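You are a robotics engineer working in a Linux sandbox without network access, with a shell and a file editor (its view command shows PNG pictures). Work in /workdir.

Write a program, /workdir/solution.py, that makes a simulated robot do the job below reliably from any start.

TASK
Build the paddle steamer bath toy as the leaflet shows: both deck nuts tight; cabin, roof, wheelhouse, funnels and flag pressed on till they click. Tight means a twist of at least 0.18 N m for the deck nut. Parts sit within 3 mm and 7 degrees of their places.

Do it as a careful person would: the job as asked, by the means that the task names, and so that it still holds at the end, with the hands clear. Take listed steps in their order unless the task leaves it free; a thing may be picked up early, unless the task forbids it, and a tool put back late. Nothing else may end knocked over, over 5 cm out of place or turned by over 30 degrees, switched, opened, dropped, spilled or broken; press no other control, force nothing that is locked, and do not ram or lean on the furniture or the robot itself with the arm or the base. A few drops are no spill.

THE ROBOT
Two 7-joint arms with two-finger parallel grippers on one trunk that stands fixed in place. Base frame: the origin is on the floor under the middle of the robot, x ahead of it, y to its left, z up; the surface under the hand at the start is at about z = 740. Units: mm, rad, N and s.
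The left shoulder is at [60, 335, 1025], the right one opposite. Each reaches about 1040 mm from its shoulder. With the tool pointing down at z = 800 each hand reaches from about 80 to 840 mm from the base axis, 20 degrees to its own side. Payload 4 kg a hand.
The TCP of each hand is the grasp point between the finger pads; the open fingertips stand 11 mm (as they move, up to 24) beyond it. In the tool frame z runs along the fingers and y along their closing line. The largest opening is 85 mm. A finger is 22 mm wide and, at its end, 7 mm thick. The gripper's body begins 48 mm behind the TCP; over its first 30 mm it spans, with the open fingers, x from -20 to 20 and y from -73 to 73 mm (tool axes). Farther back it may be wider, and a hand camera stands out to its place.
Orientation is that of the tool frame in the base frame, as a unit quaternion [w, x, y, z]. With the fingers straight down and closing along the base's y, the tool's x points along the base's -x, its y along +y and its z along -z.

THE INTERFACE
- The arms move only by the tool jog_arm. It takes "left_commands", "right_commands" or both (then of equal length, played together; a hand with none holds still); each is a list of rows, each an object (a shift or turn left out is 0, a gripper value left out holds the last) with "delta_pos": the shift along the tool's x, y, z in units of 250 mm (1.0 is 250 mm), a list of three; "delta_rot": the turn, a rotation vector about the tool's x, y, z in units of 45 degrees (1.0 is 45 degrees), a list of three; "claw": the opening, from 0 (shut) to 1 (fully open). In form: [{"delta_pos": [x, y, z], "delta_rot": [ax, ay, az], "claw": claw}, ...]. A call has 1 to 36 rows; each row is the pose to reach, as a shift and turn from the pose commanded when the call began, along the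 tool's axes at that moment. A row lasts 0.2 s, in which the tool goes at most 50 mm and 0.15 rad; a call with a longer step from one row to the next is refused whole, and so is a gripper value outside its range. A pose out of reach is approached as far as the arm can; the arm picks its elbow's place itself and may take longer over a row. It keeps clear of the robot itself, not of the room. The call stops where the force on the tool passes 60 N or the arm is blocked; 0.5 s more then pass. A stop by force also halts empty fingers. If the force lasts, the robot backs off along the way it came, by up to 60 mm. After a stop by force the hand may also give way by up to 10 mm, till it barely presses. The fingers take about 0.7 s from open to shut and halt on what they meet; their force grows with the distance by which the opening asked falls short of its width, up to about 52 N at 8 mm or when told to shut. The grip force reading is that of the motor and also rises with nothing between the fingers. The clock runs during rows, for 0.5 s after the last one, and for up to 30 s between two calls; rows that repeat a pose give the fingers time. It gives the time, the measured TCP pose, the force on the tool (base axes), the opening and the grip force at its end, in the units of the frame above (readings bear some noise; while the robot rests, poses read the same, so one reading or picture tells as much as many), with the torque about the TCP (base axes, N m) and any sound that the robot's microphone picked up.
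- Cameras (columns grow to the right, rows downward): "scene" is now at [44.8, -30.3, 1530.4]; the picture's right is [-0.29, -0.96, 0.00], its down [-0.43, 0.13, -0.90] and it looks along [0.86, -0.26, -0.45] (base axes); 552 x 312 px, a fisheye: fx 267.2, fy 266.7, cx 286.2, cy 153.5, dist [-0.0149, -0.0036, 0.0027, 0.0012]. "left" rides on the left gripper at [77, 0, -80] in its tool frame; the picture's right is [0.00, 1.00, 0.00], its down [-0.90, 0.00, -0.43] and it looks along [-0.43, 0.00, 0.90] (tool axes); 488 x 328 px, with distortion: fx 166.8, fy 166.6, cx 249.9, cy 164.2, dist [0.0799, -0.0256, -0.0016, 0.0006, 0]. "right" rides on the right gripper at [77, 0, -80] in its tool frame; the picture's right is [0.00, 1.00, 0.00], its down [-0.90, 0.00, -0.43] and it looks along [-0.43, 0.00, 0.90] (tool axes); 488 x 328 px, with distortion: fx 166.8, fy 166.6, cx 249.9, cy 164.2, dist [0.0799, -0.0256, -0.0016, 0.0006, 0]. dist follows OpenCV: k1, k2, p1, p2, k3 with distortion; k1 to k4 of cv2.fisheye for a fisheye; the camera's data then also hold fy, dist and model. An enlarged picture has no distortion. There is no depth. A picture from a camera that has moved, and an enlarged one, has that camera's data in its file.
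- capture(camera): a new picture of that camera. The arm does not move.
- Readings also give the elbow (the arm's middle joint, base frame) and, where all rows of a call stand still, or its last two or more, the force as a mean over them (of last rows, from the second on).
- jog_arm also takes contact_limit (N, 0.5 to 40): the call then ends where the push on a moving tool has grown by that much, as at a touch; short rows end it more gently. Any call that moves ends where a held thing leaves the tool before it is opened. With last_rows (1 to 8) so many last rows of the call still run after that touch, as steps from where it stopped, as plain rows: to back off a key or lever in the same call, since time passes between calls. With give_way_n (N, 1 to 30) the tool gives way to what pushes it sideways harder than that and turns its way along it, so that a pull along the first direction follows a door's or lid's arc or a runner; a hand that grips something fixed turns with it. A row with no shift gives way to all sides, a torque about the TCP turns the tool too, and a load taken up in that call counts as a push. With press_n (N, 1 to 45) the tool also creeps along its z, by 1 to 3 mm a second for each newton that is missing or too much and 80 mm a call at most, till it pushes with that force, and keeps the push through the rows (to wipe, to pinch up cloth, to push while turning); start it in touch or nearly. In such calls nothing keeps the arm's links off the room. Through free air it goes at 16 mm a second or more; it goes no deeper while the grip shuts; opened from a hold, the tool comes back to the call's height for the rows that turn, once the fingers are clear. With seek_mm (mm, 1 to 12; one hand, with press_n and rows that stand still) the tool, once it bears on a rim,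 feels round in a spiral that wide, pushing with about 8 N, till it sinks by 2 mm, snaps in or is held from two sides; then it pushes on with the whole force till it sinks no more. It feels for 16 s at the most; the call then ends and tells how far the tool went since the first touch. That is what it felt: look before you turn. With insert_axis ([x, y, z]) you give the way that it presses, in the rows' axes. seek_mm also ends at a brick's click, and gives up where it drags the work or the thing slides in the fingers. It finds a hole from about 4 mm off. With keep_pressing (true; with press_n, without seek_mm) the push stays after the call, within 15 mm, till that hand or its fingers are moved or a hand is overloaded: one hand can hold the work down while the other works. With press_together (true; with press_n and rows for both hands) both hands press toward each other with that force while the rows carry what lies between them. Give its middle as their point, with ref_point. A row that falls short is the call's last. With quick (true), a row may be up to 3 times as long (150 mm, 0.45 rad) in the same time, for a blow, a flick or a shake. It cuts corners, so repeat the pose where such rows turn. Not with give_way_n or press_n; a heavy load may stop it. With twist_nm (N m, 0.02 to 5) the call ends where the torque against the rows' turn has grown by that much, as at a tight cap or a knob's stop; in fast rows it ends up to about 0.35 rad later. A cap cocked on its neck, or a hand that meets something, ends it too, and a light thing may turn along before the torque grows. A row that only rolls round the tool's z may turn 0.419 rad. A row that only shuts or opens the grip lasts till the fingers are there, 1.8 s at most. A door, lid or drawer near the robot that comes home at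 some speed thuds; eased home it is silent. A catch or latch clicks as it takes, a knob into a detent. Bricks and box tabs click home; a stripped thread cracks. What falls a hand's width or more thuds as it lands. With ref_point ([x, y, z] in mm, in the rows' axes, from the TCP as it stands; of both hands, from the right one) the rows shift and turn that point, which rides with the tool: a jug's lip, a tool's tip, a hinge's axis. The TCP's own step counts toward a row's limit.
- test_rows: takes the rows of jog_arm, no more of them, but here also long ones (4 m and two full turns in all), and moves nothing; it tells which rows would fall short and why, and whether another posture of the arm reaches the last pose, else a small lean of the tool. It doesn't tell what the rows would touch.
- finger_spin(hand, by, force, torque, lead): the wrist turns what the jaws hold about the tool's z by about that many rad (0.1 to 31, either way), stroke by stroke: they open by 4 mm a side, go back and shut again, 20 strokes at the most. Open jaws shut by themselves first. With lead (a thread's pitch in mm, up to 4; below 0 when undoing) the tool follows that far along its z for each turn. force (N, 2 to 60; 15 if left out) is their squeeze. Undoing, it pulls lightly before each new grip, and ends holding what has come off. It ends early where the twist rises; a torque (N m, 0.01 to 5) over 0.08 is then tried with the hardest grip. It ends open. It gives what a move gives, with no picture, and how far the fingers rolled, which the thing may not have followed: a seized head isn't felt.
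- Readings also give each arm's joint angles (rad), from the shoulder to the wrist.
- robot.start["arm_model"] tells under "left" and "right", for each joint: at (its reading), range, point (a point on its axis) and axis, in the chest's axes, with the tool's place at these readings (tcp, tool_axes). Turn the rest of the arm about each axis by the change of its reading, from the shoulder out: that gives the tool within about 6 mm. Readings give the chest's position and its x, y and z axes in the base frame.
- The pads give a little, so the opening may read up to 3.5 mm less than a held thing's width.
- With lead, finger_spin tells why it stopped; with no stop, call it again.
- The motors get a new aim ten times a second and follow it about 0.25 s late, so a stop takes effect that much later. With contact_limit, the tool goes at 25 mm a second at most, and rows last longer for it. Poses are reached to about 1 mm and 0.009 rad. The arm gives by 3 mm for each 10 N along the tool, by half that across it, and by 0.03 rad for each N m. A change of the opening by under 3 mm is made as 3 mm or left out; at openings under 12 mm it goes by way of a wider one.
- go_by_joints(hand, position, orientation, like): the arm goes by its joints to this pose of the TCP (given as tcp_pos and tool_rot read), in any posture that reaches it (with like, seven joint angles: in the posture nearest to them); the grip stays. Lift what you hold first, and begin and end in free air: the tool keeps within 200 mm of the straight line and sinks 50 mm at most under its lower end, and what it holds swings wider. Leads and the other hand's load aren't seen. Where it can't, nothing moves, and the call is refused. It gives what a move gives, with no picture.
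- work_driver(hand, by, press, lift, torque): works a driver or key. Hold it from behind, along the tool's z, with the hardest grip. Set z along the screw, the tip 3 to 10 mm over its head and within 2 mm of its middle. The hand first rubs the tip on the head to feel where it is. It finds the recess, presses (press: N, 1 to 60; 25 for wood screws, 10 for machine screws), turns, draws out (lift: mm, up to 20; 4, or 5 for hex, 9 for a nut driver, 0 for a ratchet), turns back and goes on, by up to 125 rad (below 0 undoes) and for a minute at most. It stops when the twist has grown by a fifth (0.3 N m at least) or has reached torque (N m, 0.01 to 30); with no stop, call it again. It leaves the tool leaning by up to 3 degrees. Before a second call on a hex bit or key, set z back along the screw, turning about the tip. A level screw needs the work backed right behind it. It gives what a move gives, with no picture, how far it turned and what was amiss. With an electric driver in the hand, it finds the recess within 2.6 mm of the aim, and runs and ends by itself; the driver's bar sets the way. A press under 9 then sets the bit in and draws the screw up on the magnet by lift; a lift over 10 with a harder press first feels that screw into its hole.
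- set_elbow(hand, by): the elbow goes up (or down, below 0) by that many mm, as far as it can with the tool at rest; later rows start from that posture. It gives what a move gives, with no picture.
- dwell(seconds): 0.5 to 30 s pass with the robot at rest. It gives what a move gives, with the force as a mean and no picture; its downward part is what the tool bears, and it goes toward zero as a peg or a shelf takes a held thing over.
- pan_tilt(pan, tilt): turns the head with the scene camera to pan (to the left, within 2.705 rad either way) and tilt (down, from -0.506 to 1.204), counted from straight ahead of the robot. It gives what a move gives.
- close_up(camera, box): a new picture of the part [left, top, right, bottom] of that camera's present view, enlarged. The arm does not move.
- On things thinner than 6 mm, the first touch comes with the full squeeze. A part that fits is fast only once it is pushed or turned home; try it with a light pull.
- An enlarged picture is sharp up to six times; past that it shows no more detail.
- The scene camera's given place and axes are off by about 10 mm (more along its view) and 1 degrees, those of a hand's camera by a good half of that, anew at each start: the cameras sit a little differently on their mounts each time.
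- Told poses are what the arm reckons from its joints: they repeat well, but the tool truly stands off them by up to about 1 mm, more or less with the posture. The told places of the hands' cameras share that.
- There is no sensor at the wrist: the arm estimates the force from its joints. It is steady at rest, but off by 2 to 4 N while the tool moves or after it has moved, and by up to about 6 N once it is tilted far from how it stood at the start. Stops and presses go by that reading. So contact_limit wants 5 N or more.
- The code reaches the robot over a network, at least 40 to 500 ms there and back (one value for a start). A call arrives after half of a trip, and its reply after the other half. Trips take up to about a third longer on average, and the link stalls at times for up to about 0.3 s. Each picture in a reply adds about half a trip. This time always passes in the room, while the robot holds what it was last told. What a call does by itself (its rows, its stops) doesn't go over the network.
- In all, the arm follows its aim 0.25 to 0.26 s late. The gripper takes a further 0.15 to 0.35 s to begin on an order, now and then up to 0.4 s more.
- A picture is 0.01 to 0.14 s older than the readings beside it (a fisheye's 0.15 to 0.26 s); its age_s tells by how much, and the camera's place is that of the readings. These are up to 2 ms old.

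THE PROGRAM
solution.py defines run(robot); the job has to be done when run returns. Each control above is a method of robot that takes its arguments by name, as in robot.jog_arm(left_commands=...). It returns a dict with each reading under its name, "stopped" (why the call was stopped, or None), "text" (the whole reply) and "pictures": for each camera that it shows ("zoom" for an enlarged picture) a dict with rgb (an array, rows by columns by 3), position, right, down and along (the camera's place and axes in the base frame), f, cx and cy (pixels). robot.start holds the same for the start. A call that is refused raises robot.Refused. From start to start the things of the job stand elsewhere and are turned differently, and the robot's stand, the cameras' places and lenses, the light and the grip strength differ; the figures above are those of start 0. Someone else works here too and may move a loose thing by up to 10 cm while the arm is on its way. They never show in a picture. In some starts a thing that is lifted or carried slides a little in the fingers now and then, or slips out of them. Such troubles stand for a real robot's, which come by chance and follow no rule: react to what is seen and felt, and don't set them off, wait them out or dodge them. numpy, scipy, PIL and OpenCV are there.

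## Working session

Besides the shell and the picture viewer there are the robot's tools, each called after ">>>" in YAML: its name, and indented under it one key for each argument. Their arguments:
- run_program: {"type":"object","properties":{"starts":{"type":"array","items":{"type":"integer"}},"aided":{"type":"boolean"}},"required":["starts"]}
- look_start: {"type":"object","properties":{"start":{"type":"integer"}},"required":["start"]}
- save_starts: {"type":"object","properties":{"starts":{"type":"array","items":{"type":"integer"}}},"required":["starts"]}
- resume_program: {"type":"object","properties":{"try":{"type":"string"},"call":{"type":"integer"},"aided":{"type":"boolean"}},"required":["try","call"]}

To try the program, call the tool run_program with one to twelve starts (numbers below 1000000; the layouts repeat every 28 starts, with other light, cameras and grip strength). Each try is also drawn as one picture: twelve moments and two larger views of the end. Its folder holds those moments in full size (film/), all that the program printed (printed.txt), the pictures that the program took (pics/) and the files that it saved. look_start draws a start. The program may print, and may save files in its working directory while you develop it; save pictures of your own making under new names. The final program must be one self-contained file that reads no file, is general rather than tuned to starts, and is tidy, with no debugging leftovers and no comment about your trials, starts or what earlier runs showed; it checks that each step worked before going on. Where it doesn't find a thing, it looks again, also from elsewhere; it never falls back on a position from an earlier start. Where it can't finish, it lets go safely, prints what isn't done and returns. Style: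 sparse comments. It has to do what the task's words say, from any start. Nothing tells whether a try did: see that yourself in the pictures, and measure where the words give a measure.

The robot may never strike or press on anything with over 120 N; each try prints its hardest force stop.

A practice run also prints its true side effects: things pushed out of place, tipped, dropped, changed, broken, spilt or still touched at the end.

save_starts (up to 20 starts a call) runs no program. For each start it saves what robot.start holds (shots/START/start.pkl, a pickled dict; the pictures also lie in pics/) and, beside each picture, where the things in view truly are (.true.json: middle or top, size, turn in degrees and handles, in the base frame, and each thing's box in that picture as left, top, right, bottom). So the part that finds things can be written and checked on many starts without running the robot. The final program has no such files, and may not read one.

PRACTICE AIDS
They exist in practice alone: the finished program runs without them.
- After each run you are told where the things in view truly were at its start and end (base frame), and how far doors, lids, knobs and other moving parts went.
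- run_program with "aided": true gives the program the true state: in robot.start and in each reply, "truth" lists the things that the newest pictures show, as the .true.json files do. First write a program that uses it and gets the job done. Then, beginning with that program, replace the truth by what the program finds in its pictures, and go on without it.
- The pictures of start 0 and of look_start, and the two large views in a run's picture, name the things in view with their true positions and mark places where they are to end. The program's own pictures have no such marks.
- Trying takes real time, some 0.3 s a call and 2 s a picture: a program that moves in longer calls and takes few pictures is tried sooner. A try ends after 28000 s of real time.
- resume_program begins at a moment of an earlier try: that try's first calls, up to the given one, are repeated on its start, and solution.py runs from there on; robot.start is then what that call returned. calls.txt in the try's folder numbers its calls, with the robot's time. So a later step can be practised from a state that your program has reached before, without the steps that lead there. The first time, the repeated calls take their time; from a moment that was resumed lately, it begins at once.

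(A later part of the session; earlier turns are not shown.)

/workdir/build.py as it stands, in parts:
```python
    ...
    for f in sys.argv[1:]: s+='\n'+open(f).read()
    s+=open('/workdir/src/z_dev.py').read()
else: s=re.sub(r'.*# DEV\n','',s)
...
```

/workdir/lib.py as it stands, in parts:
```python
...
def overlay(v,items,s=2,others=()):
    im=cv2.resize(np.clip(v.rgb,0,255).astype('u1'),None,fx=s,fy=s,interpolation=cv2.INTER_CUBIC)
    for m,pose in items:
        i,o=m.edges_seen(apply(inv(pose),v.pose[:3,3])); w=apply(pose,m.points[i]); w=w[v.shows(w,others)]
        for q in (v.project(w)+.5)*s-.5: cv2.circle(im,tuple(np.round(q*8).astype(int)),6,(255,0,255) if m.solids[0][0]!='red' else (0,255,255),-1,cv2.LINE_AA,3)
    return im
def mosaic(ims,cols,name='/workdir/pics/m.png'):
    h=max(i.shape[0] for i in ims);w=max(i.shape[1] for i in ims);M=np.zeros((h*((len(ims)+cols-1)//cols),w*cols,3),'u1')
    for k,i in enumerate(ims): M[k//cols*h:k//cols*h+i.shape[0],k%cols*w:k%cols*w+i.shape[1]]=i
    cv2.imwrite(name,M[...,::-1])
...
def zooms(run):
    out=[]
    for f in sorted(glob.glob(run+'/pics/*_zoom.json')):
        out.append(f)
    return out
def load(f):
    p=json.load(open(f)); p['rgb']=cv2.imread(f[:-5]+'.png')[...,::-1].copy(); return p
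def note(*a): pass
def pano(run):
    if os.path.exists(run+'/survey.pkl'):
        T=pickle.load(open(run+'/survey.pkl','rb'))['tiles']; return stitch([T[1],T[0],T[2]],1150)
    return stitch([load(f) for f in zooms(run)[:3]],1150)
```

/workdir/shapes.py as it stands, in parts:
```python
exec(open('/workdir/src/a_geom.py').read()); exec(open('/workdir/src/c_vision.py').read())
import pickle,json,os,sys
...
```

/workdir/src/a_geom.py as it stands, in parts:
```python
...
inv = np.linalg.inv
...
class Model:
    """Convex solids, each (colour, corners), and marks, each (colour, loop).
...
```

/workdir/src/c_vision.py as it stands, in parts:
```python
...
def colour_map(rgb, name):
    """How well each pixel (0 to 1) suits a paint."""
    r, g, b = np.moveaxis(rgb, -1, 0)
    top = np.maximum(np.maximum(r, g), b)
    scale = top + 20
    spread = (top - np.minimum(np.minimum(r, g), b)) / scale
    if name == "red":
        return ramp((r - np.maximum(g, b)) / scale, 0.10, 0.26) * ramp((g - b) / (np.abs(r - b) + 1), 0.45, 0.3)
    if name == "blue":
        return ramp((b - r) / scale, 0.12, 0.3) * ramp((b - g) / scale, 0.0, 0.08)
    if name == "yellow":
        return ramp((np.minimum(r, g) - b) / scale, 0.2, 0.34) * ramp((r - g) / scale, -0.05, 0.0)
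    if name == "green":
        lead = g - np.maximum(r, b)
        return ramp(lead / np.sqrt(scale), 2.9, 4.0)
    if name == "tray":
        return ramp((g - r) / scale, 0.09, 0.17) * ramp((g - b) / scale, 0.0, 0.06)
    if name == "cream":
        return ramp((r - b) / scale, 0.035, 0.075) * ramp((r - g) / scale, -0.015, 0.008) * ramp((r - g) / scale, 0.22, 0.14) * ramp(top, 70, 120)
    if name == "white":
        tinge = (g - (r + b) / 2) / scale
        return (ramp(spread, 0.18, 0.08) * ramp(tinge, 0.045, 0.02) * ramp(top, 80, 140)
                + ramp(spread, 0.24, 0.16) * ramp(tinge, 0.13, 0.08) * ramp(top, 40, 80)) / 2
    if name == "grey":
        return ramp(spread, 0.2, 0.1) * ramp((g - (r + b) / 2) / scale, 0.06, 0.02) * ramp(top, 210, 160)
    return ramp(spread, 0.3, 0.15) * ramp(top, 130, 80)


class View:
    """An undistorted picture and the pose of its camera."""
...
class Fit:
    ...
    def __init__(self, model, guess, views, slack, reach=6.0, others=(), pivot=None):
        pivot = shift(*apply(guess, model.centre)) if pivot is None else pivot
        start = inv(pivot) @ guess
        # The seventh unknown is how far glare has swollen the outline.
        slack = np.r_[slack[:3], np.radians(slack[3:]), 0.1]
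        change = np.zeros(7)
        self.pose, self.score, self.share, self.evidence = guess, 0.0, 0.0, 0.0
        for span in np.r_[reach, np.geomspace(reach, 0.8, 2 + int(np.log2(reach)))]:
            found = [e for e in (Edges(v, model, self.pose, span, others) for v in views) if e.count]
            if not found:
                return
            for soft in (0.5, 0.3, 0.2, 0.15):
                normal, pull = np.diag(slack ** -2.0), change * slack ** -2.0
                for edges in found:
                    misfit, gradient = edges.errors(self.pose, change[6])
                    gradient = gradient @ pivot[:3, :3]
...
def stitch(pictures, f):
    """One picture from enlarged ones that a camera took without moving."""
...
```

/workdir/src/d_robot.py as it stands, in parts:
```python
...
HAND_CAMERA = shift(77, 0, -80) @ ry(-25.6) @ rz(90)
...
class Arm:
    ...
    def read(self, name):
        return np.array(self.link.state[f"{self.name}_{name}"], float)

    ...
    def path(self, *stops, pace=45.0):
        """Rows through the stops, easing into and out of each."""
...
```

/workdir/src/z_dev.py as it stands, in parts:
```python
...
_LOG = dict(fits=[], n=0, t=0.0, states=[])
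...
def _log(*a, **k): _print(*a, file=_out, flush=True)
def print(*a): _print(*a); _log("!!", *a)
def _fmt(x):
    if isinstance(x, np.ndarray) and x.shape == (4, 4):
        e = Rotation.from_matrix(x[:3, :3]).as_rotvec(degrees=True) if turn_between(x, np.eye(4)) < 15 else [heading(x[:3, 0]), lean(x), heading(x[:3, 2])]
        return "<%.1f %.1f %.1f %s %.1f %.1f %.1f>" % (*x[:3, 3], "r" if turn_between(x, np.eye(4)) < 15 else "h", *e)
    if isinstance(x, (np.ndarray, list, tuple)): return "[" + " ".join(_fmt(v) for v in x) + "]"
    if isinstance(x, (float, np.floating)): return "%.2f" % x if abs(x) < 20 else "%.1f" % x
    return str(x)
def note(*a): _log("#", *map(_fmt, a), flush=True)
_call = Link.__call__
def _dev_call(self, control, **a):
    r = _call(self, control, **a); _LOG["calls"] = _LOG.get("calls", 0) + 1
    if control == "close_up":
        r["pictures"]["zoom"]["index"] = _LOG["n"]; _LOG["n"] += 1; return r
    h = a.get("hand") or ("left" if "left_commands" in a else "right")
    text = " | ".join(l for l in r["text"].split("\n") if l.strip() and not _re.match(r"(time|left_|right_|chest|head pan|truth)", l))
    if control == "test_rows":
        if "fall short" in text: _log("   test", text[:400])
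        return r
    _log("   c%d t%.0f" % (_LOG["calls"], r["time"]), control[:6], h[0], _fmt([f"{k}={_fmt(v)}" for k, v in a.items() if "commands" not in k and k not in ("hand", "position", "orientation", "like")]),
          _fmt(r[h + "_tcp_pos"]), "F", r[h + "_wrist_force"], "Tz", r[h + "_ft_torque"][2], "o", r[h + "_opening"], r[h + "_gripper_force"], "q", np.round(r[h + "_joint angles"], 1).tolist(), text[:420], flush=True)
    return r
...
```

>>> run_program:
  starts: [35,38]

```text
start 35: the program crashed; ended at 224 s after 112 calls; force stops 0; side effects: steamer deck is still touched; picture: runs/013_start35/film.png
truly, at the start (base frame, mm): steamer hull middle [676.0, 31.0, 770.0], turned 178.0 degrees; ballast block middle [583.0, 174.0, 753.0], turned 72.0 degrees; paddle wheel axle middle [728.0, 278.0, 773.0], turned -87.0 degrees; steamer deck middle [676.0, 387.0, 754.0], turned 3.0 degrees; steamer mast middle [725.0, -398.0, 793.0], turned -90.0 degrees; lookout basket middle [590.0, -311.0, 751.0], turned 160.0 degrees; steamer rudder middle [598.0, -396.0, 771.0], turned 0.0 degrees; deck nut middle [577.0, -228.0, 752.0], turned -90.0 degrees; deck nut middle [582.0, -145.0, 748.0], turned 34.0 degrees; steamer cabin middle [788.0, -258.0, 762.0], turned -90.0 degrees; cabin roof middle [705.0, -258.0, 754.0], turned -90.0 degrees; steamer wheelhouse middle [793.0, -370.0, 757.0], turned -90.0 degrees; steamer funnel middle [674.0, -368.0, 755.0], turned 65.0 degrees; steamer funnel middle [625.0, -207.0, 755.0], turned 88.0 degrees; mast flag middle [642.0, -152.0, 744.0], turned 89.0 degrees; green toy tray middle [685.0, -310.0, 760.0], turned -90.0 degrees
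truly, at the end (base frame, mm): steamer hull middle [607.0, 29.0, 770.0], turned -119.0 degrees; ballast block middle [622.0, 56.0, 758.0], turned -119.0 degrees; paddle wheel axle middle [596.0, 10.0, 773.0], turned -119.0 degrees; steamer deck middle [613.0, 35.0, 835.0], turned -119.0 degrees; steamer mast middle [725.0, -398.0, 793.0], turned -90.0 degrees; lookout basket middle [590.0, -311.0, 751.0], turned 160.0 degrees; steamer rudder middle [598.0, -396.0, 771.0], turned 0.0 degrees; deck nut middle [577.0, -228.0, 752.0], turned -90.0 degrees; deck nut middle [582.0, -145.0, 748.0], turned 34.0 degrees; steamer cabin middle [788.0, -258.0, 762.0], turned -90.0 degrees; cabin roof middle [705.0, -258.0, 754.0], turned -90.0 degrees; steamer wheelhouse middle [793.0, -370.0, 757.0], turned -90.0 degrees; steamer funnel middle [674.0, -368.0, 755.0], turned 65.0 degrees; steamer funnel middle [625.0, -207.0, 755.0], turned 88.0 degrees; mast flag middle [642.0, -152.0, 744.0], turned 89.0 degrees; grey toy tray middle [680.0, 335.0, 745.0], turned -87.0 degrees
Traceback (most recent call last):
  File "solution.py", line 1409, in run
    try: _run(robot)
         ~~~~^^^^^^^
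  File "solution.py", line 1367, in run
    builder.install(step)
    ~~~~~~~~~~~~~~~^^^^^^
  File "solution.py", line 1337, in install
    depth = self.line_up(arm, step, inv(seat) @ move.target)
  File "solution.py", line 1316, in line_up
    goal = part.kind.matched(self.place_now(step, views) @ turn, part.pose)
                             ~~~~~~~~~~~~~~^^^^^^^^^^^^^
  File "solution.py", line 1305, in place_now
    note("host", fit.score, fit.share, fit.change)  # DEV
                                       ^^^^^^^^^^
AttributeError: 'Fit' object has no attribute 'change'

start 38: the program crashed; ended at 124 s after 50 calls; force stops 0; side effects: none; picture: runs/013_start38/film.png
truly, at the start (base frame, mm): steamer hull middle [702.0, -10.0, 770.0], turned -92.0 degrees; ballast block middle [572.0, 209.0, 757.0], turned 89.0 degrees; paddle wheel axle middle [731.0, 236.0, 773.0], turned -85.0 degrees; steamer deck middle [676.0, 343.0, 754.0], turned 5.0 degrees; steamer mast middle [725.0, -448.0, 793.0], turned -90.0 degrees; lookout basket middle [591.0, -313.0, 751.0], turned 180.0 degrees; steamer rudder middle [596.0, -378.0, 749.0], turned -117.0 degrees; deck nut middle [665.0, -453.0, 752.0], turned -133.0 degrees; deck nut middle [576.0, -259.0, 752.0], turned -108.0 degrees; steamer cabin middle [788.0, -308.0, 762.0], turned -90.0 degrees; cabin roof middle [705.0, -308.0, 754.0], turned -90.0 degrees; steamer wheelhouse middle [781.0, -395.0, 757.0], turned 147.0 degrees; steamer funnel middle [640.0, -206.0, 751.0], turned 146.0 degrees; steamer funnel middle [635.0, -334.0, 766.0], turned -90.0 degrees; mast flag middle [650.0, -390.0, 755.0], turned 0.0 degrees; green toy tray middle [685.0, -360.0, 760.0], turned -90.0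 degrees
truly, at the end (base frame, mm): steamer hull middle [613.0, 1.0, 770.0], turned -105.0 degrees; ballast block middle [635.0, 217.0, 757.0], turned 91.0 degrees; paddle wheel axle middle [731.0, 236.0, 773.0], turned -85.0 degrees; steamer deck middle [676.0, 343.0, 754.0], turned 5.0 degrees; steamer mast middle [725.0, -448.0, 793.0], turned -90.0 degrees; lookout basket middle [591.0, -313.0, 751.0], turned 180.0 degrees; steamer rudder middle [596.0, -378.0, 749.0], turned -117.0 degrees; deck nut middle [665.0, -453.0, 752.0], turned -133.0 degrees; deck nut middle [576.0, -259.0, 752.0], turned -108.0 degrees; steamer cabin middle [788.0, -308.0, 762.0], turned -90.0 degrees; cabin roof middle [705.0, -308.0, 754.0], turned -90.0 degrees; steamer wheelhouse middle [781.0, -395.0, 757.0], turned 147.0 degrees; steamer funnel middle [640.0, -206.0, 751.0], turned 146.0 degrees; steamer funnel middle [635.0, -334.0, 766.0], turned -90.0 degrees; mast flag middle [650.0, -390.0, 755.0], turned 0.0 degrees; grey toy tray middle [681.0, 292.0, 745.0], turned -85.0 degrees
Traceback (most recent call last):
  File "solution.py", line 1409, in run
    try: _run(robot)
         ~~~~^^^^^^^
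  File "solution.py", line 1367, in run
    builder.install(step)
    ~~~~~~~~~~~~~~~^^^^^^
  File "solution.py", line 1331, in install
    move, final = self.pick(part, [(seat @ rz(a), 2 * bool(a) + abs(a) / 180) for a in range(-step.swing, step.swing + 1, 15)])
                  ~~~~~~~~~^^^^^^^^^^^^^^^^^^^^^^^^^^^^^^^^^^^^^^^^^^^^^^^^^^^^^^^^^^^^^^^^^^^^^^^^^^^^^^^^^^^^^^^^^^^^^^^^^^^^
  File "solution.py", line 1249, in pick
    raise Setback(f"the {part.kind.name} is not where it was")
<run_path>.Setback: the ballast block is not where it was
```

```bash
cd /workdir && grep -v "^# spot" runs/013_start35/log.txt | cut -c1-330 | head -120
```

```text
   c1 t1 pan_ti r [pan=0.00 tilt=0.83] [532.1 -331.6 990.0] F [0.0, 0.0, 0.1] Tz 0.01 o 85.1 0.0 q [-0.6, 0.7, -1.1, 1.5, 0.6, 1.4, 2.6] 
   c2 t10 go_by_ l [] [249.7 520.4 999.8] F [-0.1, -0.7, -0.9] Tz 0.03 o 85.1 0.0 q [-2.2, 0.3, -1.7, 2.0, 0.3, 1.2, -0.1] 
   c3 t19 go_by_ r [] [250.1 -520.0 999.9] F [-1.0, 0.8, 0.3] Tz 0.1 o 85.1 0.1 q [-2.2, 0.3, -1.7, 2.0, 0.3, 1.2, -0.1] 
   c8 t28 jog_ar r [] [645.5 15.10 899.4] F [-0.7, 0.4, -0.7] Tz 0.15 o 85.1 0.1 q [0.2, 0.9, -0.7, 1.2, 0.6, 1.0, -1.8] right joints allow a turn about the tool's z of: [2.094, -5.061]
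   c11 t33 jog_ar r [] [611.3 -4.50 901.1] F [-1.2, 1.0, 1.5] Tz 0.02 o 85.1 0.0 q [0.1, 0.9, -0.9, 1.4, 0.9, 1.0, -0.6] right joints allow a turn about the tool's z of: [3.665, -3.84]
   c15 t40 jog_ar r [] [645.6 14.80 901.0] F [-1.0, 1.5, -0.1] Tz 0.11 o 85.1 0.1 q [0.1, 1.1, -1.2, 1.2, 1.1, 1.2, 0.8] right joints allow a turn about the tool's z of: [4.887, -2.269]
# mount right <-0.7 -4.9 -6.1 r 0.5 0.3 0.0> <684.4 31.3 740.0 h 177.8 0.0 0.0> rms 0.17 [1.00 1.00 1.00]
   c18 t48 jog_ar r [] [249.3 -519.1 1000.3] F [0.1, 1.0, -0.1] Tz 0.07 o 85.1 0.2 q [-2.2, 0.4, -1.7, 2.0, 0.4, 1.2, -0.2] right joints allow a turn about the tool's z of: [3.316, -4.363]
   c20 t54 jog_ar l [] [628.8 56.6 899.7] F [-1.8, 1.2, 0.3] Tz -0.05 o 85.1 0.1 q [0.1, 0.8, -0.6, 1.4, 0.6, 0.8, -1.8] left joints allow a turn about the tool's z of: [5.236, -2.269]
   c23 t60 jog_ar l [] [590.2 73.7 900.4] F [-0.6, 1.1, 0.2] Tz -0.16 o 85.1 0.0 q [-0.1, 0.8, -1.0, 1.6, 0.9, 0.9, -0.7] left joints allow a turn about the tool's z of: [3.84, -3.84]
   c27 t66 jog_ar l [] [626.3 54.8 899.6] F [-0.5, 0.8, 0.6] Tz -0.17 o 85.1 0.0 q [-0.1, 1.0, -1.2, 1.4, 1.1, 1.1, 0.7] left joints allow a turn about the tool's z of: [2.443, -5.061]
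# mount left <-4.1 2.7 10.2 r -0.1 -0.2 0.0> <684.0 30.3 740.0 h 177.9 0.0 0.0> rms 0.21 [1.00 1.00 1.00]
# head <-1.9 10.8 9.4 r -0.2 0.8 0.0> [0.95 0.99 1.07] 0.86
# plan hull left True 5.63 18 18 [679.6 74.0 835.7 -0.15 0.01 0.00 -2.15] [573.3 45.6 785.7 -0.07 -0.13 -0.00 60.0]
   c30 t85 jog_ar l [] [680.2 74.4 835.6] F [0.1, 0.8, 0.9] Tz -0.05 o 85.1 0.1 q [0.0, 1.2, -0.9, 0.9, 0.7, 1.3, -0.6] left joints allow a turn about the tool's z of: [3.84, -2.793]
# refine hull 0.85 <683.7 30.0 739.9 h 177.8 0.0 -54.8> 0.85 <683.7 30.0 740.0 h 177.8 0.1 -80.1>
# plan hull left True 5.23 18 18 [679.4 73.7 835.7 -0.15 0.01 0.00 -2.22] [573.3 45.6 785.7 -0.07 -0.13 -0.00 60.0]
   c32 t88 jog_ar l [] [679.5 74.8 821.1] F [0.8, 0.5, -0.1] Tz 0.04 o 17.6 0.0 q [0.0, 1.2, -0.9, 0.9, 0.7, 1.3, -0.6] left joints allow a turn about the tool's z of: [3.84, -2.967]
   c33 t91 jog_ar l [contact_limit=7] [679.4 74.7 785.8] F [-0.7, 0.0, 1.3] Tz -0.04 o 17.6 0.1 q [0.0, 1.2, -0.9, 0.9, 0.7, 1.2, -0.6] left joints allow a turn about the tool's z of: [3.84, -2.967]
# refine hull 0.85 <683.7 30.1 740.1 h 177.8 0.1 -103.2> 0.85 <683.7 30.2 740.2 h 177.8 0.2 -101.4>
# off <-0.3 0.1 0.1 r 0.5 0.2 0.4>
   c35 t93 jog_ar l [] [679.5 74.6 786.1] F [-0.6, 0.0, 1.4] Tz -0.05 o 3.8 51.1 q [0.0, 1.2, -0.9, 0.9, 0.7, 1.2, -0.6] left joints allow a turn about the tool's z of: [3.84, -2.967]
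   c36 t96 jog_ar l [] [679.4 74.3 836.0] F [-1.0, 0.2, -3.2] Tz 0.09 o 3.8 51.0 q [0.0, 1.2, -0.9, 0.9, 0.7, 1.3, -0.6] left joints allow a turn about the tool's z of: [3.84, -2.793]
   c38 t100 jog_ar l [] [572.9 46.6 835.2] F [-0.1, 0.6, -1.4] Tz -0.07 o 3.8 51.6 q [0.2, 0.9, -0.6, 1.4, 0.6, 0.9, -2.0] left joints allow a turn about the tool's z of: [5.411, -2.269]
# hold 0.90 0.53 [-0.02 0.29 0.44 0.32 -0.06 0.05 -0.03]
   c40 t102 jog_ar l [] [573.5 45.8 796.4] F [-0.9, -0.3, 0.5] Tz 0.01 o 3.8 51.7 q [0.2, 0.9, -0.6, 1.5, 0.7, 0.8, -2.0] left joints allow a turn about the tool's z of: [5.411, -2.269]
   c41 t104 jog_ar l [contact_limit=6] [573.6 45.6 786.1] F [0.0, 0.2, 4.2] Tz 0.04 o 3.8 51.5 q [0.2, 0.9, -0.6, 1.5, 0.7, 0.8, -2.0] left joints allow a turn about the tool's z of: [5.411, -2.269]
   c42 t106 jog_ar l [] [573.2 45.7 786.1] F [-0.7, 0.2, 0.1] Tz 0.08 o 17.9 0.0 q [0.2, 0.9, -0.6, 1.5, 0.7, 0.8, -2.0] left joints allow a turn about the tool's z of: [5.411, -2.269]
   c43 t108 jog_ar l [] [573.5 45.2 834.5] F [-0.5, -0.6, -1.0] Tz -0.14 o 17.9 0.0 q [0.2, 0.8, -0.6, 1.4, 0.6, 0.9, -2.0] left joints allow a turn about the tool's z of: [5.411, -2.269]
   c44 t110 jog_ar l [] [573.4 45.3 834.2] F [-0.4, -0.6, -1.0] Tz -0.15 o 85.1 0.0 q [0.2, 0.8, -0.6, 1.4, 0.6, 0.9, -2.0] left joints allow a turn about the tool's z of: [5.411, -2.269]
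# refine hull 0.85 <614.1 28.1 740.0 h -120.2 0.1 -113.1> 0.84 <614.0 28.3 740.2 h -120.1 0.3 -90.2>
# plan ballast block left True 1.42 50 41.0 [582.0 178.4 827.5 0.00 0.03 0.00 -108.2] [625.7 47.9 779.8 0.00 -0.00 0.00 59.8]
   c47 t120 jog_ar l [] [582.6 178.4 827.3] F [-1.1, 0.8, -0.4] Tz 0.12 o 85.1 0.0 q [-0.3, 1.1, -1.2, 1.4, 1.0, 1.4, 0.9] left joints allow a turn about the tool's z of: [2.269, -5.411]
   c48 t121 jog_ar l [] [582.6 178.4 827.3] F [-1.1, 0.8, -0.4] Tz 0.11 o 85.1 0.1 q [-0.3, 1.1, -1.2, 1.4, 1.0, 1.4, 0.9] left joints allow a turn about the tool's z of: [2.269, -5.411]
# refine ballast block 0.55 <584.6 180.4 752.2 h 71.4 0.0 -65.2> 0.57 <583.8 181.0 751.4 h 71.5 5.3 -20.4>
# plan ballast block left True 0.85 50 41.0 [584.6 180.4 822.9 0.00 0.00 0.00 -108.6] [625.7 47.9 779.8 0.00 -0.00 0.00 59.8]
   c50 t123 jog_ar l [] [584.9 180.9 807.4] F [-1.8, 0.0, 1.4] Tz -0.01 o 50.6 0.1 q [-0.3, 1.2, -1.2, 1.4, 1.1, 1.3, 0.9] left joints allow a turn about the tool's z of: [2.269, -5.411]
   c51 t127 jog_ar l [contact_limit=7] [585.1 181.6 772.3] F [-0.6, 0.0, 1.7] Tz 0.13 o 50.6 0.2 q [-0.3, 1.2, -1.2, 1.4, 1.1, 1.2, 0.9] left joints allow a turn about the tool's z of: [2.269, -5.411]
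# refine ballast block 0.42 <584.6 180.2 751.9 h 71.5 0.1 -101.0> 0.46 <584.4 180.7 751.6 h 71.4 2.2 -37.8>
# off <0.8 0.0 0.0 r 0.2 -0.1 0.0>
   c53 t129 jog_ar l [] [585.2 181.6 772.6] F [-0.5, 0.0, 1.8] Tz 0.13 o 35.8 55.1 q [-0.3, 1.2, -1.2, 1.4, 1.1, 1.2, 0.9] left joints allow a turn about the tool's z of: [2.269, -5.411]
   c54 t131 jog_ar l [] [584.6 180.7 822.7] F [-1.0, 0.0, -2.3] Tz -0.15 o 35.8 54.7 q [-0.3, 1.1, -1.2, 1.4, 1.1, 1.3, 0.9] left joints allow a turn about the tool's z of: [2.269, -5.411]
   c56 t139 jog_ar l [] [625.1 47.3 812.4] F [-1.5, 1.4, -0.7] Tz -0.01 o 35.8 55.2 q [0.2, 1.1, -0.6, 1.0, 0.6, 1.2, -1.8] left joints allow a turn about the tool's z of: [5.061, -1.92]
   c57 t140 jog_ar l [] [625.6 48.0 812.1] F [-1.3, 0.5, -2.0] Tz -0.02 o 35.8 54.7 q [0.2, 1.1, -0.6, 1.0, 0.6, 1.2, -1.8] left joints allow a turn about the tool's z of: [5.061, -1.92]
# hold 0.25 0.79 [1.49 0.42 0.22 0.00 0.24 -0.13 -0.01]
# boat 0.83 0.29 [0.28 -0.42 0.72 -0.26 0.13 0.05 0.02] <614.3 27.6 740.7 h -120.2 0.2 60.2>
# host 0.83 0.29 [0.00 -0.00 0.00 0.00 -0.01 -0.00 0.02]
# error [-1.65 -1.53 -21.1] [1.89 1.79 21.5]
   c60 t144 jog_ar l [] [624.4 46.1 791.6] F [-1.1, 0.9, 0.1] Tz -0.08 o 35.8 54.7 q [0.2, 1.1, -0.6, 1.0, 0.6, 1.2, -1.8] left joints allow a turn about the tool's z of: [5.061, -1.92]
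# hold 0.66 0.74 [4.01 -0.03 0.79 0.03 1.35 -0.01 0.03]
# boat 0.90 0.24 [-0.06 -0.08 -0.36 0.12 0.04 0.00 0.01] <614.2 27.6 740.4 h -120.2 0.1 18.4>
# host 0.90 0.24 [-0.00 -0.00 -0.00 -0.00 0.00 0.00 0.01]
# error [-2.25 -3.24 0.23] [2.54 3.62 0.94]
   c63 t147 jog_ar l [] [622.3 43.4 792.2] F [-0.1, -0.3, 0.0] Tz -0.15 o 35.8 54.7 q [0.2, 1.1, -0.6, 1.0, 0.6, 1.2, -1.8] left joints allow a turn about the tool's z of: [5.061, -1.92]
# hold 0.56 0.80 [0.57 0.04 -0.29 0.02 -0.44 -0.03 0.02]
# boat 0.88 0.28 [-0.08 0.28 0.23 -0.04 -0.02 -0.05 0.01] <614.2 27.8 740.6 h -120.2 0.1 36.9>
# host 0.88 0.28 [0.00 -0.00 0.00 0.00 -0.00 -0.00 0.01]
# error [-0.33 -0.48 -0.42] [0.47 0.64 0.55]
   c66 t151 jog_ar l [] [621.8 43.3 791.6] F [-0.1, -0.7, -0.2] Tz 0.01 o 35.8 54.5 q [0.2, 1.1, -0.6, 1.0, 0.6, 1.2, -1.8] left joints allow a turn about the tool's z of: [5.061, -1.92]
# hold 0.58 0.81 [0.12 0.01 -0.13 0.04 -0.16 -0.05 0.01]
# boat 0.88 0.28 [-0.02 -0.15 -0.16 0.03 0.00 0.06 0.02] <614.2 27.7 740.4 h -120.2 0.1 24.9>
# host 0.88 0.28 [-0.00 -0.00 0.00 -0.00 0.00 0.00 0.02]
# error [-0.03 -0.22 0.14] [0.21 0.42 0.36]
   c69 t154 jog_ar l [contact_limit=8] [621.5 43.4 778.4] F [-1.3, 0.2, 0.1] Tz 0.14 o 35.8 54.9 q [0.2, 1.1, -0.6, 1.1, 0.6, 1.1, -1.8] left joints allow a turn about the tool's z of: [5.061, -1.92]
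# LEFT ballast block -2.34
   c70 t155 jog_ar l [] [621.5 43.4 778.4] F [-1.7, 0.6, 1.5] Tz 0.1 o 41.3 0.1 q [0.2, 1.1, -0.6, 1.1, 0.6, 1.1, -1.8] left joints allow a turn about the tool's z of: [5.061, -1.92]
   c71 t157 jog_ar l [] [621.8 43.0 828.8] F [-0.9, 0.5, -1.8] Tz -0.12 o 41.3 0.1 q [0.2, 1.0, -0.6, 1.0, 0.6, 1.2, -1.8] left joints allow a turn about the tool's z of: [5.061, -1.92]
   c72 t159 jog_ar l [] [621.8 43.1 828.6] F [-1.0, 0.5, -2.0] Tz -0.11 o 85.1 0.0 q [0.2, 1.0, -0.6, 1.0, 0.6, 1.2, -1.8] left joints allow a turn about the tool's z of: [5.061, -1.92]
# boat 0.85 0.45 [0.51 1.16 -0.09 0.09 -0.05 -0.11 0.02] <614.7 28.9 740.4 h -120.3 0.1 -31.3>
# host 0.85 0.45 [-0.00 0.00 -0.00 -0.00 0.00 0.00 0.02]
# RESULT ballast block 0.76 0.84 <0.1 -0.4 -3.4 r 0.1 -0.1 0.1>
# plan paddle wheel axle left True 2.65 30 21.0 [727.1 277.7 836.2 -0.01 0.01 0.00 2.98] [597.8 -0.16 786.9 0.23 -0.13 0.00 -30.3]
   c75 t164 jog_ar l [] [728.1 277.2 836.4] F [-0.4, -0.6, 0.0] Tz 0.0 o 85.1 0.0 q [-0.2, 1.2, -0.8, 0.7, 0.8, 1.4, -0.4] left joints allow a turn about the tool's z of: [3.491, -2.793]
# refine paddle wheel axle 0.75 <726.8 276.5 772.3 h 3.6 90.3 -177.2> 0.77 <727.1 276.5 772.8 h 83.6 90.8 -177.2>
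# plan paddle wheel axle left True 2.21 30 21.0 [726.7 276.5 836.2 0.00 -0.01 0.00 2.78] [597.8 -0.16 786.9 0.23 -0.13 0.00 -30.3]
   c77 t166 jog_ar l [] [726.3 277.4 821.5] F [-1.7, -0.4, 0.1] Tz -0.09 o 30.1 0.2 q [-0.2, 1.2, -0.8, 0.8, 0.8, 1.4, -0.4] left joints allow a turn about the tool's z of: [3.491, -2.793]
   c78 t170 jog_ar l [contact_limit=7] [726.6 277.3 786.4] F [0.8, -0.6, 0.5] Tz 0.05 o 30.1 0.0 q [-0.2, 1.2, -0.8, 0.8, 0.8, 1.3, -0.4] left joints allow a turn about the tool's z of: [3.665, -3.142]
# refine paddle wheel axle 0.71 <727.2 276.4 773.1 h 3.1 90.6 -177.2> 0.71 <727.3 276.4 773.0 h 78.2 90.8 -177.2>
# off <0.3 0.3 -0.7 r 0.1 0.4 -0.3>
   c80 t172 jog_ar l [] [726.6 277.3 786.8] F [0.1, -0.4, 0.7] Tz 0.04 o 16.0 54.6 q [-0.2, 1.2, -0.8, 0.8, 0.8, 1.3, -0.4] left joints allow a turn about the tool's z of: [3.665, -3.142]
   c81 t174 jog_ar l [] [725.9 277.4 836.5] F [-1.5, 0.3, -0.9] Tz 0.03 o 16.0 54.8 q [-0.2, 1.2, -0.8, 0.8, 0.8, 1.4, -0.4] left joints allow a turn about the tool's z of: [3.491, -2.793]
   c83 t179 jog_ar l [] [598.5 -0.20 823.9] F [-1.3, -0.6, -0.2] Tz -0.09 o 15.7 54.6 q [0.4, 1.1, -0.8, 1.0, 0.9, 1.4, -0.6] left joints allow a turn about the tool's z of: [3.665, -3.316]
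# hold 0.54 0.59 [-0.12 0.15 -0.00 -0.01 -0.27 -0.07 0.04]
# boat 0.64 0.61 [-0.88 -0.05 -0.19 0.07 0.03 -0.00 0.03] <613.8 28.9 740.2 h -120.3 0.1 -50.8>
# host 0.72 0.54 [-0.03 0.01 0.03 -0.01 0.00 0.00 0.04]
# error [-1.85 1.03 -22.4] [2.41 1.71 22.7]
   c86 t182 jog_ar l [] [597.1 0.30 801.9] F [-1.4, -1.1, -1.0] Tz -0.08 o 16.0 54.4 q [0.4, 1.1, -0.8, 1.0, 1.0, 1.4, -0.6] left joints allow a turn about the tool's z of: [3.665, -3.316]
# hold 0.32 0.61 [1.15 0.19 0.10 -0.01 0.16 -0.04 -0.02]
# boat 0.59 0.60 [-1.00 1.10 -0.03 0.00 -0.00 0.33 0.03] <612.8 30.0 740.2 h -119.9 0.1 -52.5>
# host 0.65 0.50 [-0.01 -0.01 0.00 -0.00 0.01 0.00 0.04]
# error [-2.32 2.59 -0.14] [2.66 3.01 0.31]
   c89 t186 jog_ar l [] [595.2 3.60 801.8] F [-1.5, -1.3, 0.6] Tz 0.04 o 16.0 54.8 q [0.4, 1.1, -0.8, 1.0, 1.0, 1.4, -0.6] left joints allow a turn about the tool's z of: [3.665, -3.316]
# hold 0.32 0.60 [0.80 -0.02 -0.19 -0.01 -0.10 -0.07 -0.02]
# boat 0.32 0.59 [-0.79 1.28 0.21 -0.18 0.08 1.32 0.00] <611.8 31.3 740.3 h -118.6 0.2 21.9>
# host 0.32 0.49 [0.07 -0.01 0.01 0.00 -0.00 0.09 0.03]
# error [-1.45 0.36 -0.06] [3.10 2.41 0.11]
   c92 t190 jog_ar l [] [593.5 3.10 801.9] F [-1.6, -0.3, 0.7] Tz -0.01 o 15.7 54.7 q [0.4, 1.1, -0.8, 1.0, 1.0, 1.4, -0.6] left joints allow a turn about the tool's z of: [3.665, -3.316]
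# hold 0.32 0.59 [0.18 -0.13 0.05 -0.00 -0.15 0.04 -0.02]
# boat 0.31 0.62 [-1.32 0.63 -0.23 -0.12 0.06 -0.04 0.01] <610.4 31.9 740.1 h -118.7 0.3 39.2>
# host 0.31 0.51 [-0.00 -0.02 0.00 0.00 -0.00 0.02 0.02]
# error [-1.19 1.76 -0.26] [1.30 1.89 0.37]
   c95 t193 jog_ar l [] [591.8 5.40 801.3] F [-1.5, -0.2, -0.4] Tz 0.01 o 15.7 55.1 q [0.4, 1.1, -0.8, 1.0, 1.0, 1.4, -0.6] left joints allow a turn about the tool's z of: [3.665, -3.316]
   c96 t195 jog_ar l [contact_limit=8] [593.2 4.60 793.2] F [-0.4, 0.6, 1.9] Tz -0.1 o 15.7 54.7 q [0.4, 1.1, -0.8, 1.0, 1.0, 1.4, -0.6] left joints allow a turn about the tool's z of: [3.665, -3.316] | stopped in row 8 (left hand): the force on the tool changed by as much as was asked; the commanded pose now lies on the row's l
# LEFT paddle wheel axle 8.16
   c97 t197 jog_ar l [] [592.8 5.10 792.4] F [-1.2, 0.5, 0.7] Tz -0.05 o 20.8 0.1 q [0.4, 1.2, -0.8, 1.0, 1.0, 1.4, -0.6] left joints allow a turn about the tool's z of: [3.665, -3.316]
   c98 t199 jog_ar l [] [592.1 5.00 842.8] F [-1.2, -0.5, -1.7] Tz -0.21 o 20.8 0.1 q [0.4, 1.1, -0.8, 1.0, 0.9, 1.4, -0.6] left joints allow a turn about the tool's z of: [3.665, -3.316]
   c99 t201 jog_ar l [] [592.1 4.80 842.9] F [-1.2, -0.7, -1.7] Tz -0.21 o 85.1 0.1 q [0.4, 1.1, -0.8, 1.0, 0.9, 1.4, -0.6] left joints allow a turn about the tool's z of: [3.665, -3.316]
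# boat 0.67 0.89 [-0.01 3.14 -0.13 0.15 -0.04 -0.55 -0.02] <610.5 35.0 740.0 h -119.2 0.2 9.9>
# host 0.70 0.77 [-0.03 -0.02 0.01 -0.00 0.00 0.01 -0.00]
# RESULT paddle wheel axle 0.68 0.87 <0.2 0.6 0.7 h -105.1 0.8 -90.8>
# plan deck left True 0.05 58 58 [691.2 387.1 821.5 0.01 -0.00 0.00 2.82] [603.4 22.0 809.2 -0.00 0.00 0.00 -119.2]
   c102 t206 jog_ar l [] [691.4 387.2 822.5] F [-1.6, -0.1, -0.8] Tz -0.04 o 85.1 0.2 q [-0.4, 1.1, -0.8, 1.0, 0.8, 1.3, -0.4] left joints allow a turn about the tool's z of: [3.491, -3.491]
# refine deck 0.90 <676.6 386.2 745.1 r -0.1 -0.1 2.8> 0.89 <676.5 386.3 745.3 r -0.5 -0.2 2.8>
# plan deck left True -0.38 58 58 [691.5 387.0 822.3 -0.00 -0.00 -0.00 2.76] [603.4 22.0 809.2 -0.00 0.00 0.00 -119.2]
   c104 t208 jog_ar l [] [690.8 388.1 807.5] F [-0.8, 0.4, -1.6] Tz -0.03 o 58.2 0.1 q [-0.4, 1.1, -0.8, 1.0, 0.8, 1.3, -0.3] left joints allow a turn about the tool's z of: [3.491, -3.491]
   c105 t212 jog_ar l [contact_limit=7] [690.8 388.0 771.8] F [-1.3, 0.3, 1.1] Tz 0.16 o 58.2 0.1 q [-0.4, 1.2, -0.8, 1.0, 0.8, 1.2, -0.4] left joints allow a turn about the tool's z of: [3.491, -3.491]
# refine deck 0.84 <676.3 386.1 745.1 r -0.1 -0.1 2.8> 0.84 <676.3 386.2 745.2 r -0.3 -0.1 2.7>
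# off <0.4 0.5 -0.3 r -0.3 0.1 -0.3>
   c107 t215 jog_ar l [] [691.2 387.4 772.3] F [-1.1, -1.2, 2.4] Tz 0.04 o 45.1 54.6 q [-0.4, 1.2, -0.8, 1.0, 0.8, 1.2, -0.4] left joints allow a turn about the tool's z of: [3.491, -3.491]
   c108 t217 jog_ar l [] [690.5 387.7 822.0] F [-0.1, 0.1, -0.5] Tz -0.03 o 45.1 54.5 q [-0.4, 1.1, -0.8, 1.0, 0.8, 1.3, -0.3] left joints allow a turn about the tool's z of: [3.491, -3.491]
```

View /workdir/runs/013_start35/film.png

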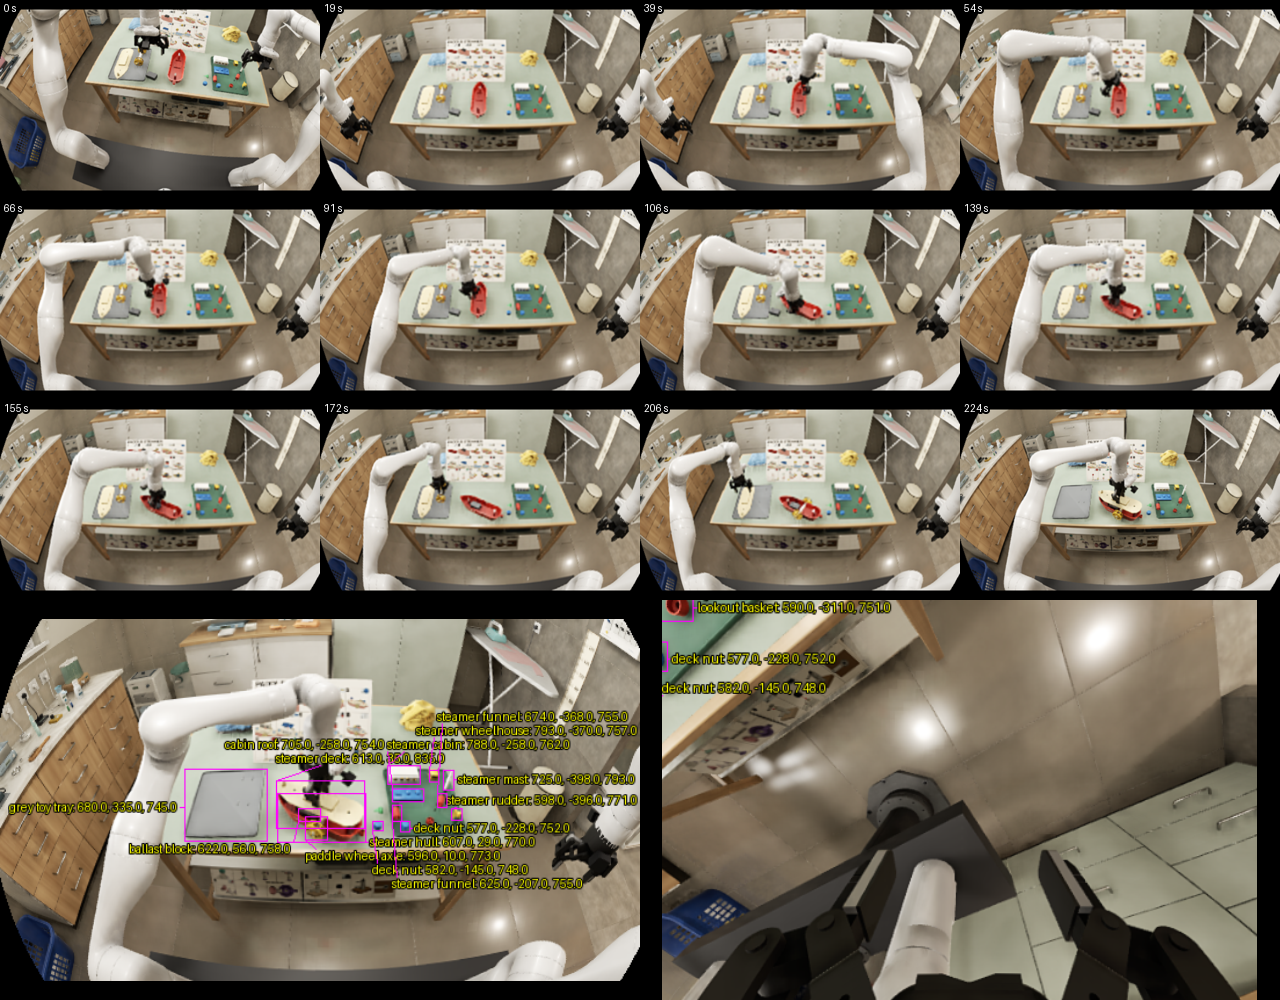

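```bash
cd /workdir && python3 - <<'EOF'
p='src/z_dev.py'; s=open(p).read()
s=s.replace('(time|left_|right_|chest|head pan|truth)','(time|left_|right_|chest|head pan|truth|left joints allow|right joints allow)')
a=s.index('    _log("   c%d t%.0f"'); b=s.index('    return r\nLink')
s=s[:a]+'''    text = _re.sub(r"stopped in row (\\d+) \\(\\w+ hand\\): the force on the tool changed by as much as was asked[^|]*", r"TOUCH", text)
    _log("  c%d" % _LOG["calls"], control[:3], h[0], *[f"{k[:7]}={_fmt(v)}" for k, v in a.items() if "commands" not in k and k not in ("hand", "position", "orientation", "like", "insert_axis")],
          "%.1f %.1f %.1f" % tuple(r[h + "_tcp_pos"]), "F %.0f %.0f %.0f" % tuple(r[h + "_wrist_force"]), "o", r[h + "_opening"], "%.0f" % r[h + "_gripper_force"], text[:520])
'''+s[b:]
s=s.replace('def note(*a): _log("#", *map(_fmt, a), flush=True)','def note(*a): _log("#%d" % (len(_LOG["fits"]) - 1), *map(_fmt, a))')
open(p,'w').write(s)
p='src/c_vision.py'; s=open(p).read()
s=s.replace('''        for span in np.r_[reach,''','''        self.change = change  # DEV
        for span in np.r_[reach,''')
open(p,'w').write(s)
EOF
cat >> lib.py <<'EOF'
def mk(d):
    m=Model.__new__(Model); m.__dict__=d; return m
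class Run:
    def __init__(s,run):
        s.run=glob.glob('/workdir/runs/*'+run)[-1] if not os.path.exists(run) else run; s.fits=pickle.load(open(s.run+'/log.pkl','rb'))['fits']; s.z=zooms(s.run)
    def view(s,src):
        v=View(pano(s.run) if src[0] is None else stitch([load(s.z[i]) for i in src[0]],1150) if isinstance(src[0],list) else load(s.z[src[0]]),src[1],src[2]); v.blockers=[(mk(m),p) for m,p in src[3]]; v.tool=v.told@inv(HAND_CAMERA); return v
    def fit(s,i):
        f=dict(s.fits[i]); f['model']=mk(f['model']); f['others']=[(mk(m),p) for m,p in f['others']]; f['views']=[s.view(x) for x in f['views']]; return f
EOF
cat > vf.py <<'EOF'
from lib import *
r=Run(sys.argv[1]); ims=[]
if len(sys.argv)==2: print(' '.join(f"{i}:{f['by'][:5]}@{f['call']}={f['score']:.2f}" for i,f in enumerate(r.fits) if f['by'] not in('search','<listcomp>')))
for a in sys.argv[2:]:
    if '_' in a: r=Run(a); continue
    f=r.fit(int(a.split(':')[0]))
    for k,v in enumerate(f['views']):
        if ':' in a and str(k) not in a.split(':')[1]: continue
        im=overlay(v,[(f['model'],f['pose'])],float(os.environ.get('S',1.25)),f['others']); cv2.putText(im,f"{a} {f['by']} {f['score']:.2f}",(4,16),0,.5,(255,255,0),1); ims.append(im)
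if ims: mosaic(ims,int(os.environ.get('C',3)))
EOF
python3 vf.py 013_start35; ls runs/013_start35/pics | wc -l; ls -la runs/013_start35/
```

```text
21:calib@9=0.93 29:calib@13=0.88 37:calib@16=0.82 45:calib@21=0.81 53:calib@25=0.91 61:calib@28=0.88 62:calib@28=0.86 173:inspe@31=0.93 174:inspe@31=0.56 175:inspe@31=0.42 176:inspe@31=0.83 177:inspe@31=0.80 178:inspe@31=0.92 179:inspe@31=0.95 183:refin@31=0.85 184:refin@31=0.85 185:refin@34=0.85 186:refin@34=0.85 187:weigh@39=0.90 188:inspe@45=0.86 189:inspe@45=0.65 190:inspe@45=0.51 191:inspe@45=1.00 192:inspe@45=0.74 193:inspe@45=0.95 194:inspe@45=0.78 197:refin@45=0.85 198:refin@45=0.84 199:inspe@49=0.66 207:refin@49=0.55 208:refin@49=0.57 209:refin@52=0.42 210:refin@52=0.46 211:weigh@59=0.25 212:place@59=0.83 213:place@59=0.83 214:weigh@62=0.66 215:place@62=0.90 216:place@62=0.90 217:weigh@65=0.56 218:place@65=0.88 219:place@65=0.88 220:weigh@68=0.58 221:place@68=0.88 222:place@68=0.88 223:place@73=0.85 224:place@73=0.85 225:insta@73=0.76 226:inspe@76=0.59 227:inspe@76=0.82 233:refin@76=0.75 234:refin@76=0.77 235:refin@79=0.71 236:refin@79=0.71 237:weigh@85=0.54 238:place@85=0.64 239:place@85=0.72 240:weigh@88=0.32 241:place@88=0.59 242:place@88=0.65 243:weigh@91=0.32 244:place@91=0.32 245:place@91=0.32 246:weigh@94=0.32 247:place@94=0.31 248:place@94=0.31 249:place@100=0.67 250:place@100=0.70 251:insta@100=0.68 252:inspe@103=0.46 259:refin@103=0.90 260:refin@103=0.89 261:refin@106=0.84 262:refin@106=0.84 263:weigh@112=0.70 264:place@112=0.82 265:place@112=0.00
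88
total 7720
drwxr-xr-x  4 agent agent    4096 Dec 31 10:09 .
drwxr-xr-x 27 agent agent    4096 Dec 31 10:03 ..
-rw-r--r--  1 agent agent    2175 Jan  1  1970 calls.txt
drwxr-xr-x  2 agent agent    4096 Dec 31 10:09 film
-rw-r--r--  1 agent agent 1636714 Jan  1  1970 film.png
-rw-r--r--  1 agent agent 6143335 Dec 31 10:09 log.pkl
-rw-r--r--  1 agent agent   18189 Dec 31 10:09 log.txt
drwxr-xr-x  2 agent agent    4096 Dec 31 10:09 pics
-rw-r--r--  1 agent agent     917 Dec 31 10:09 printed.txt
-rw-r--r--  1 agent agent   73031 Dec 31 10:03 solution.py
```

```bash
cd /workdir && python3 vf.py 013_start35 209 214 237 240 244 263 264:1
```

```text
(no output)
```

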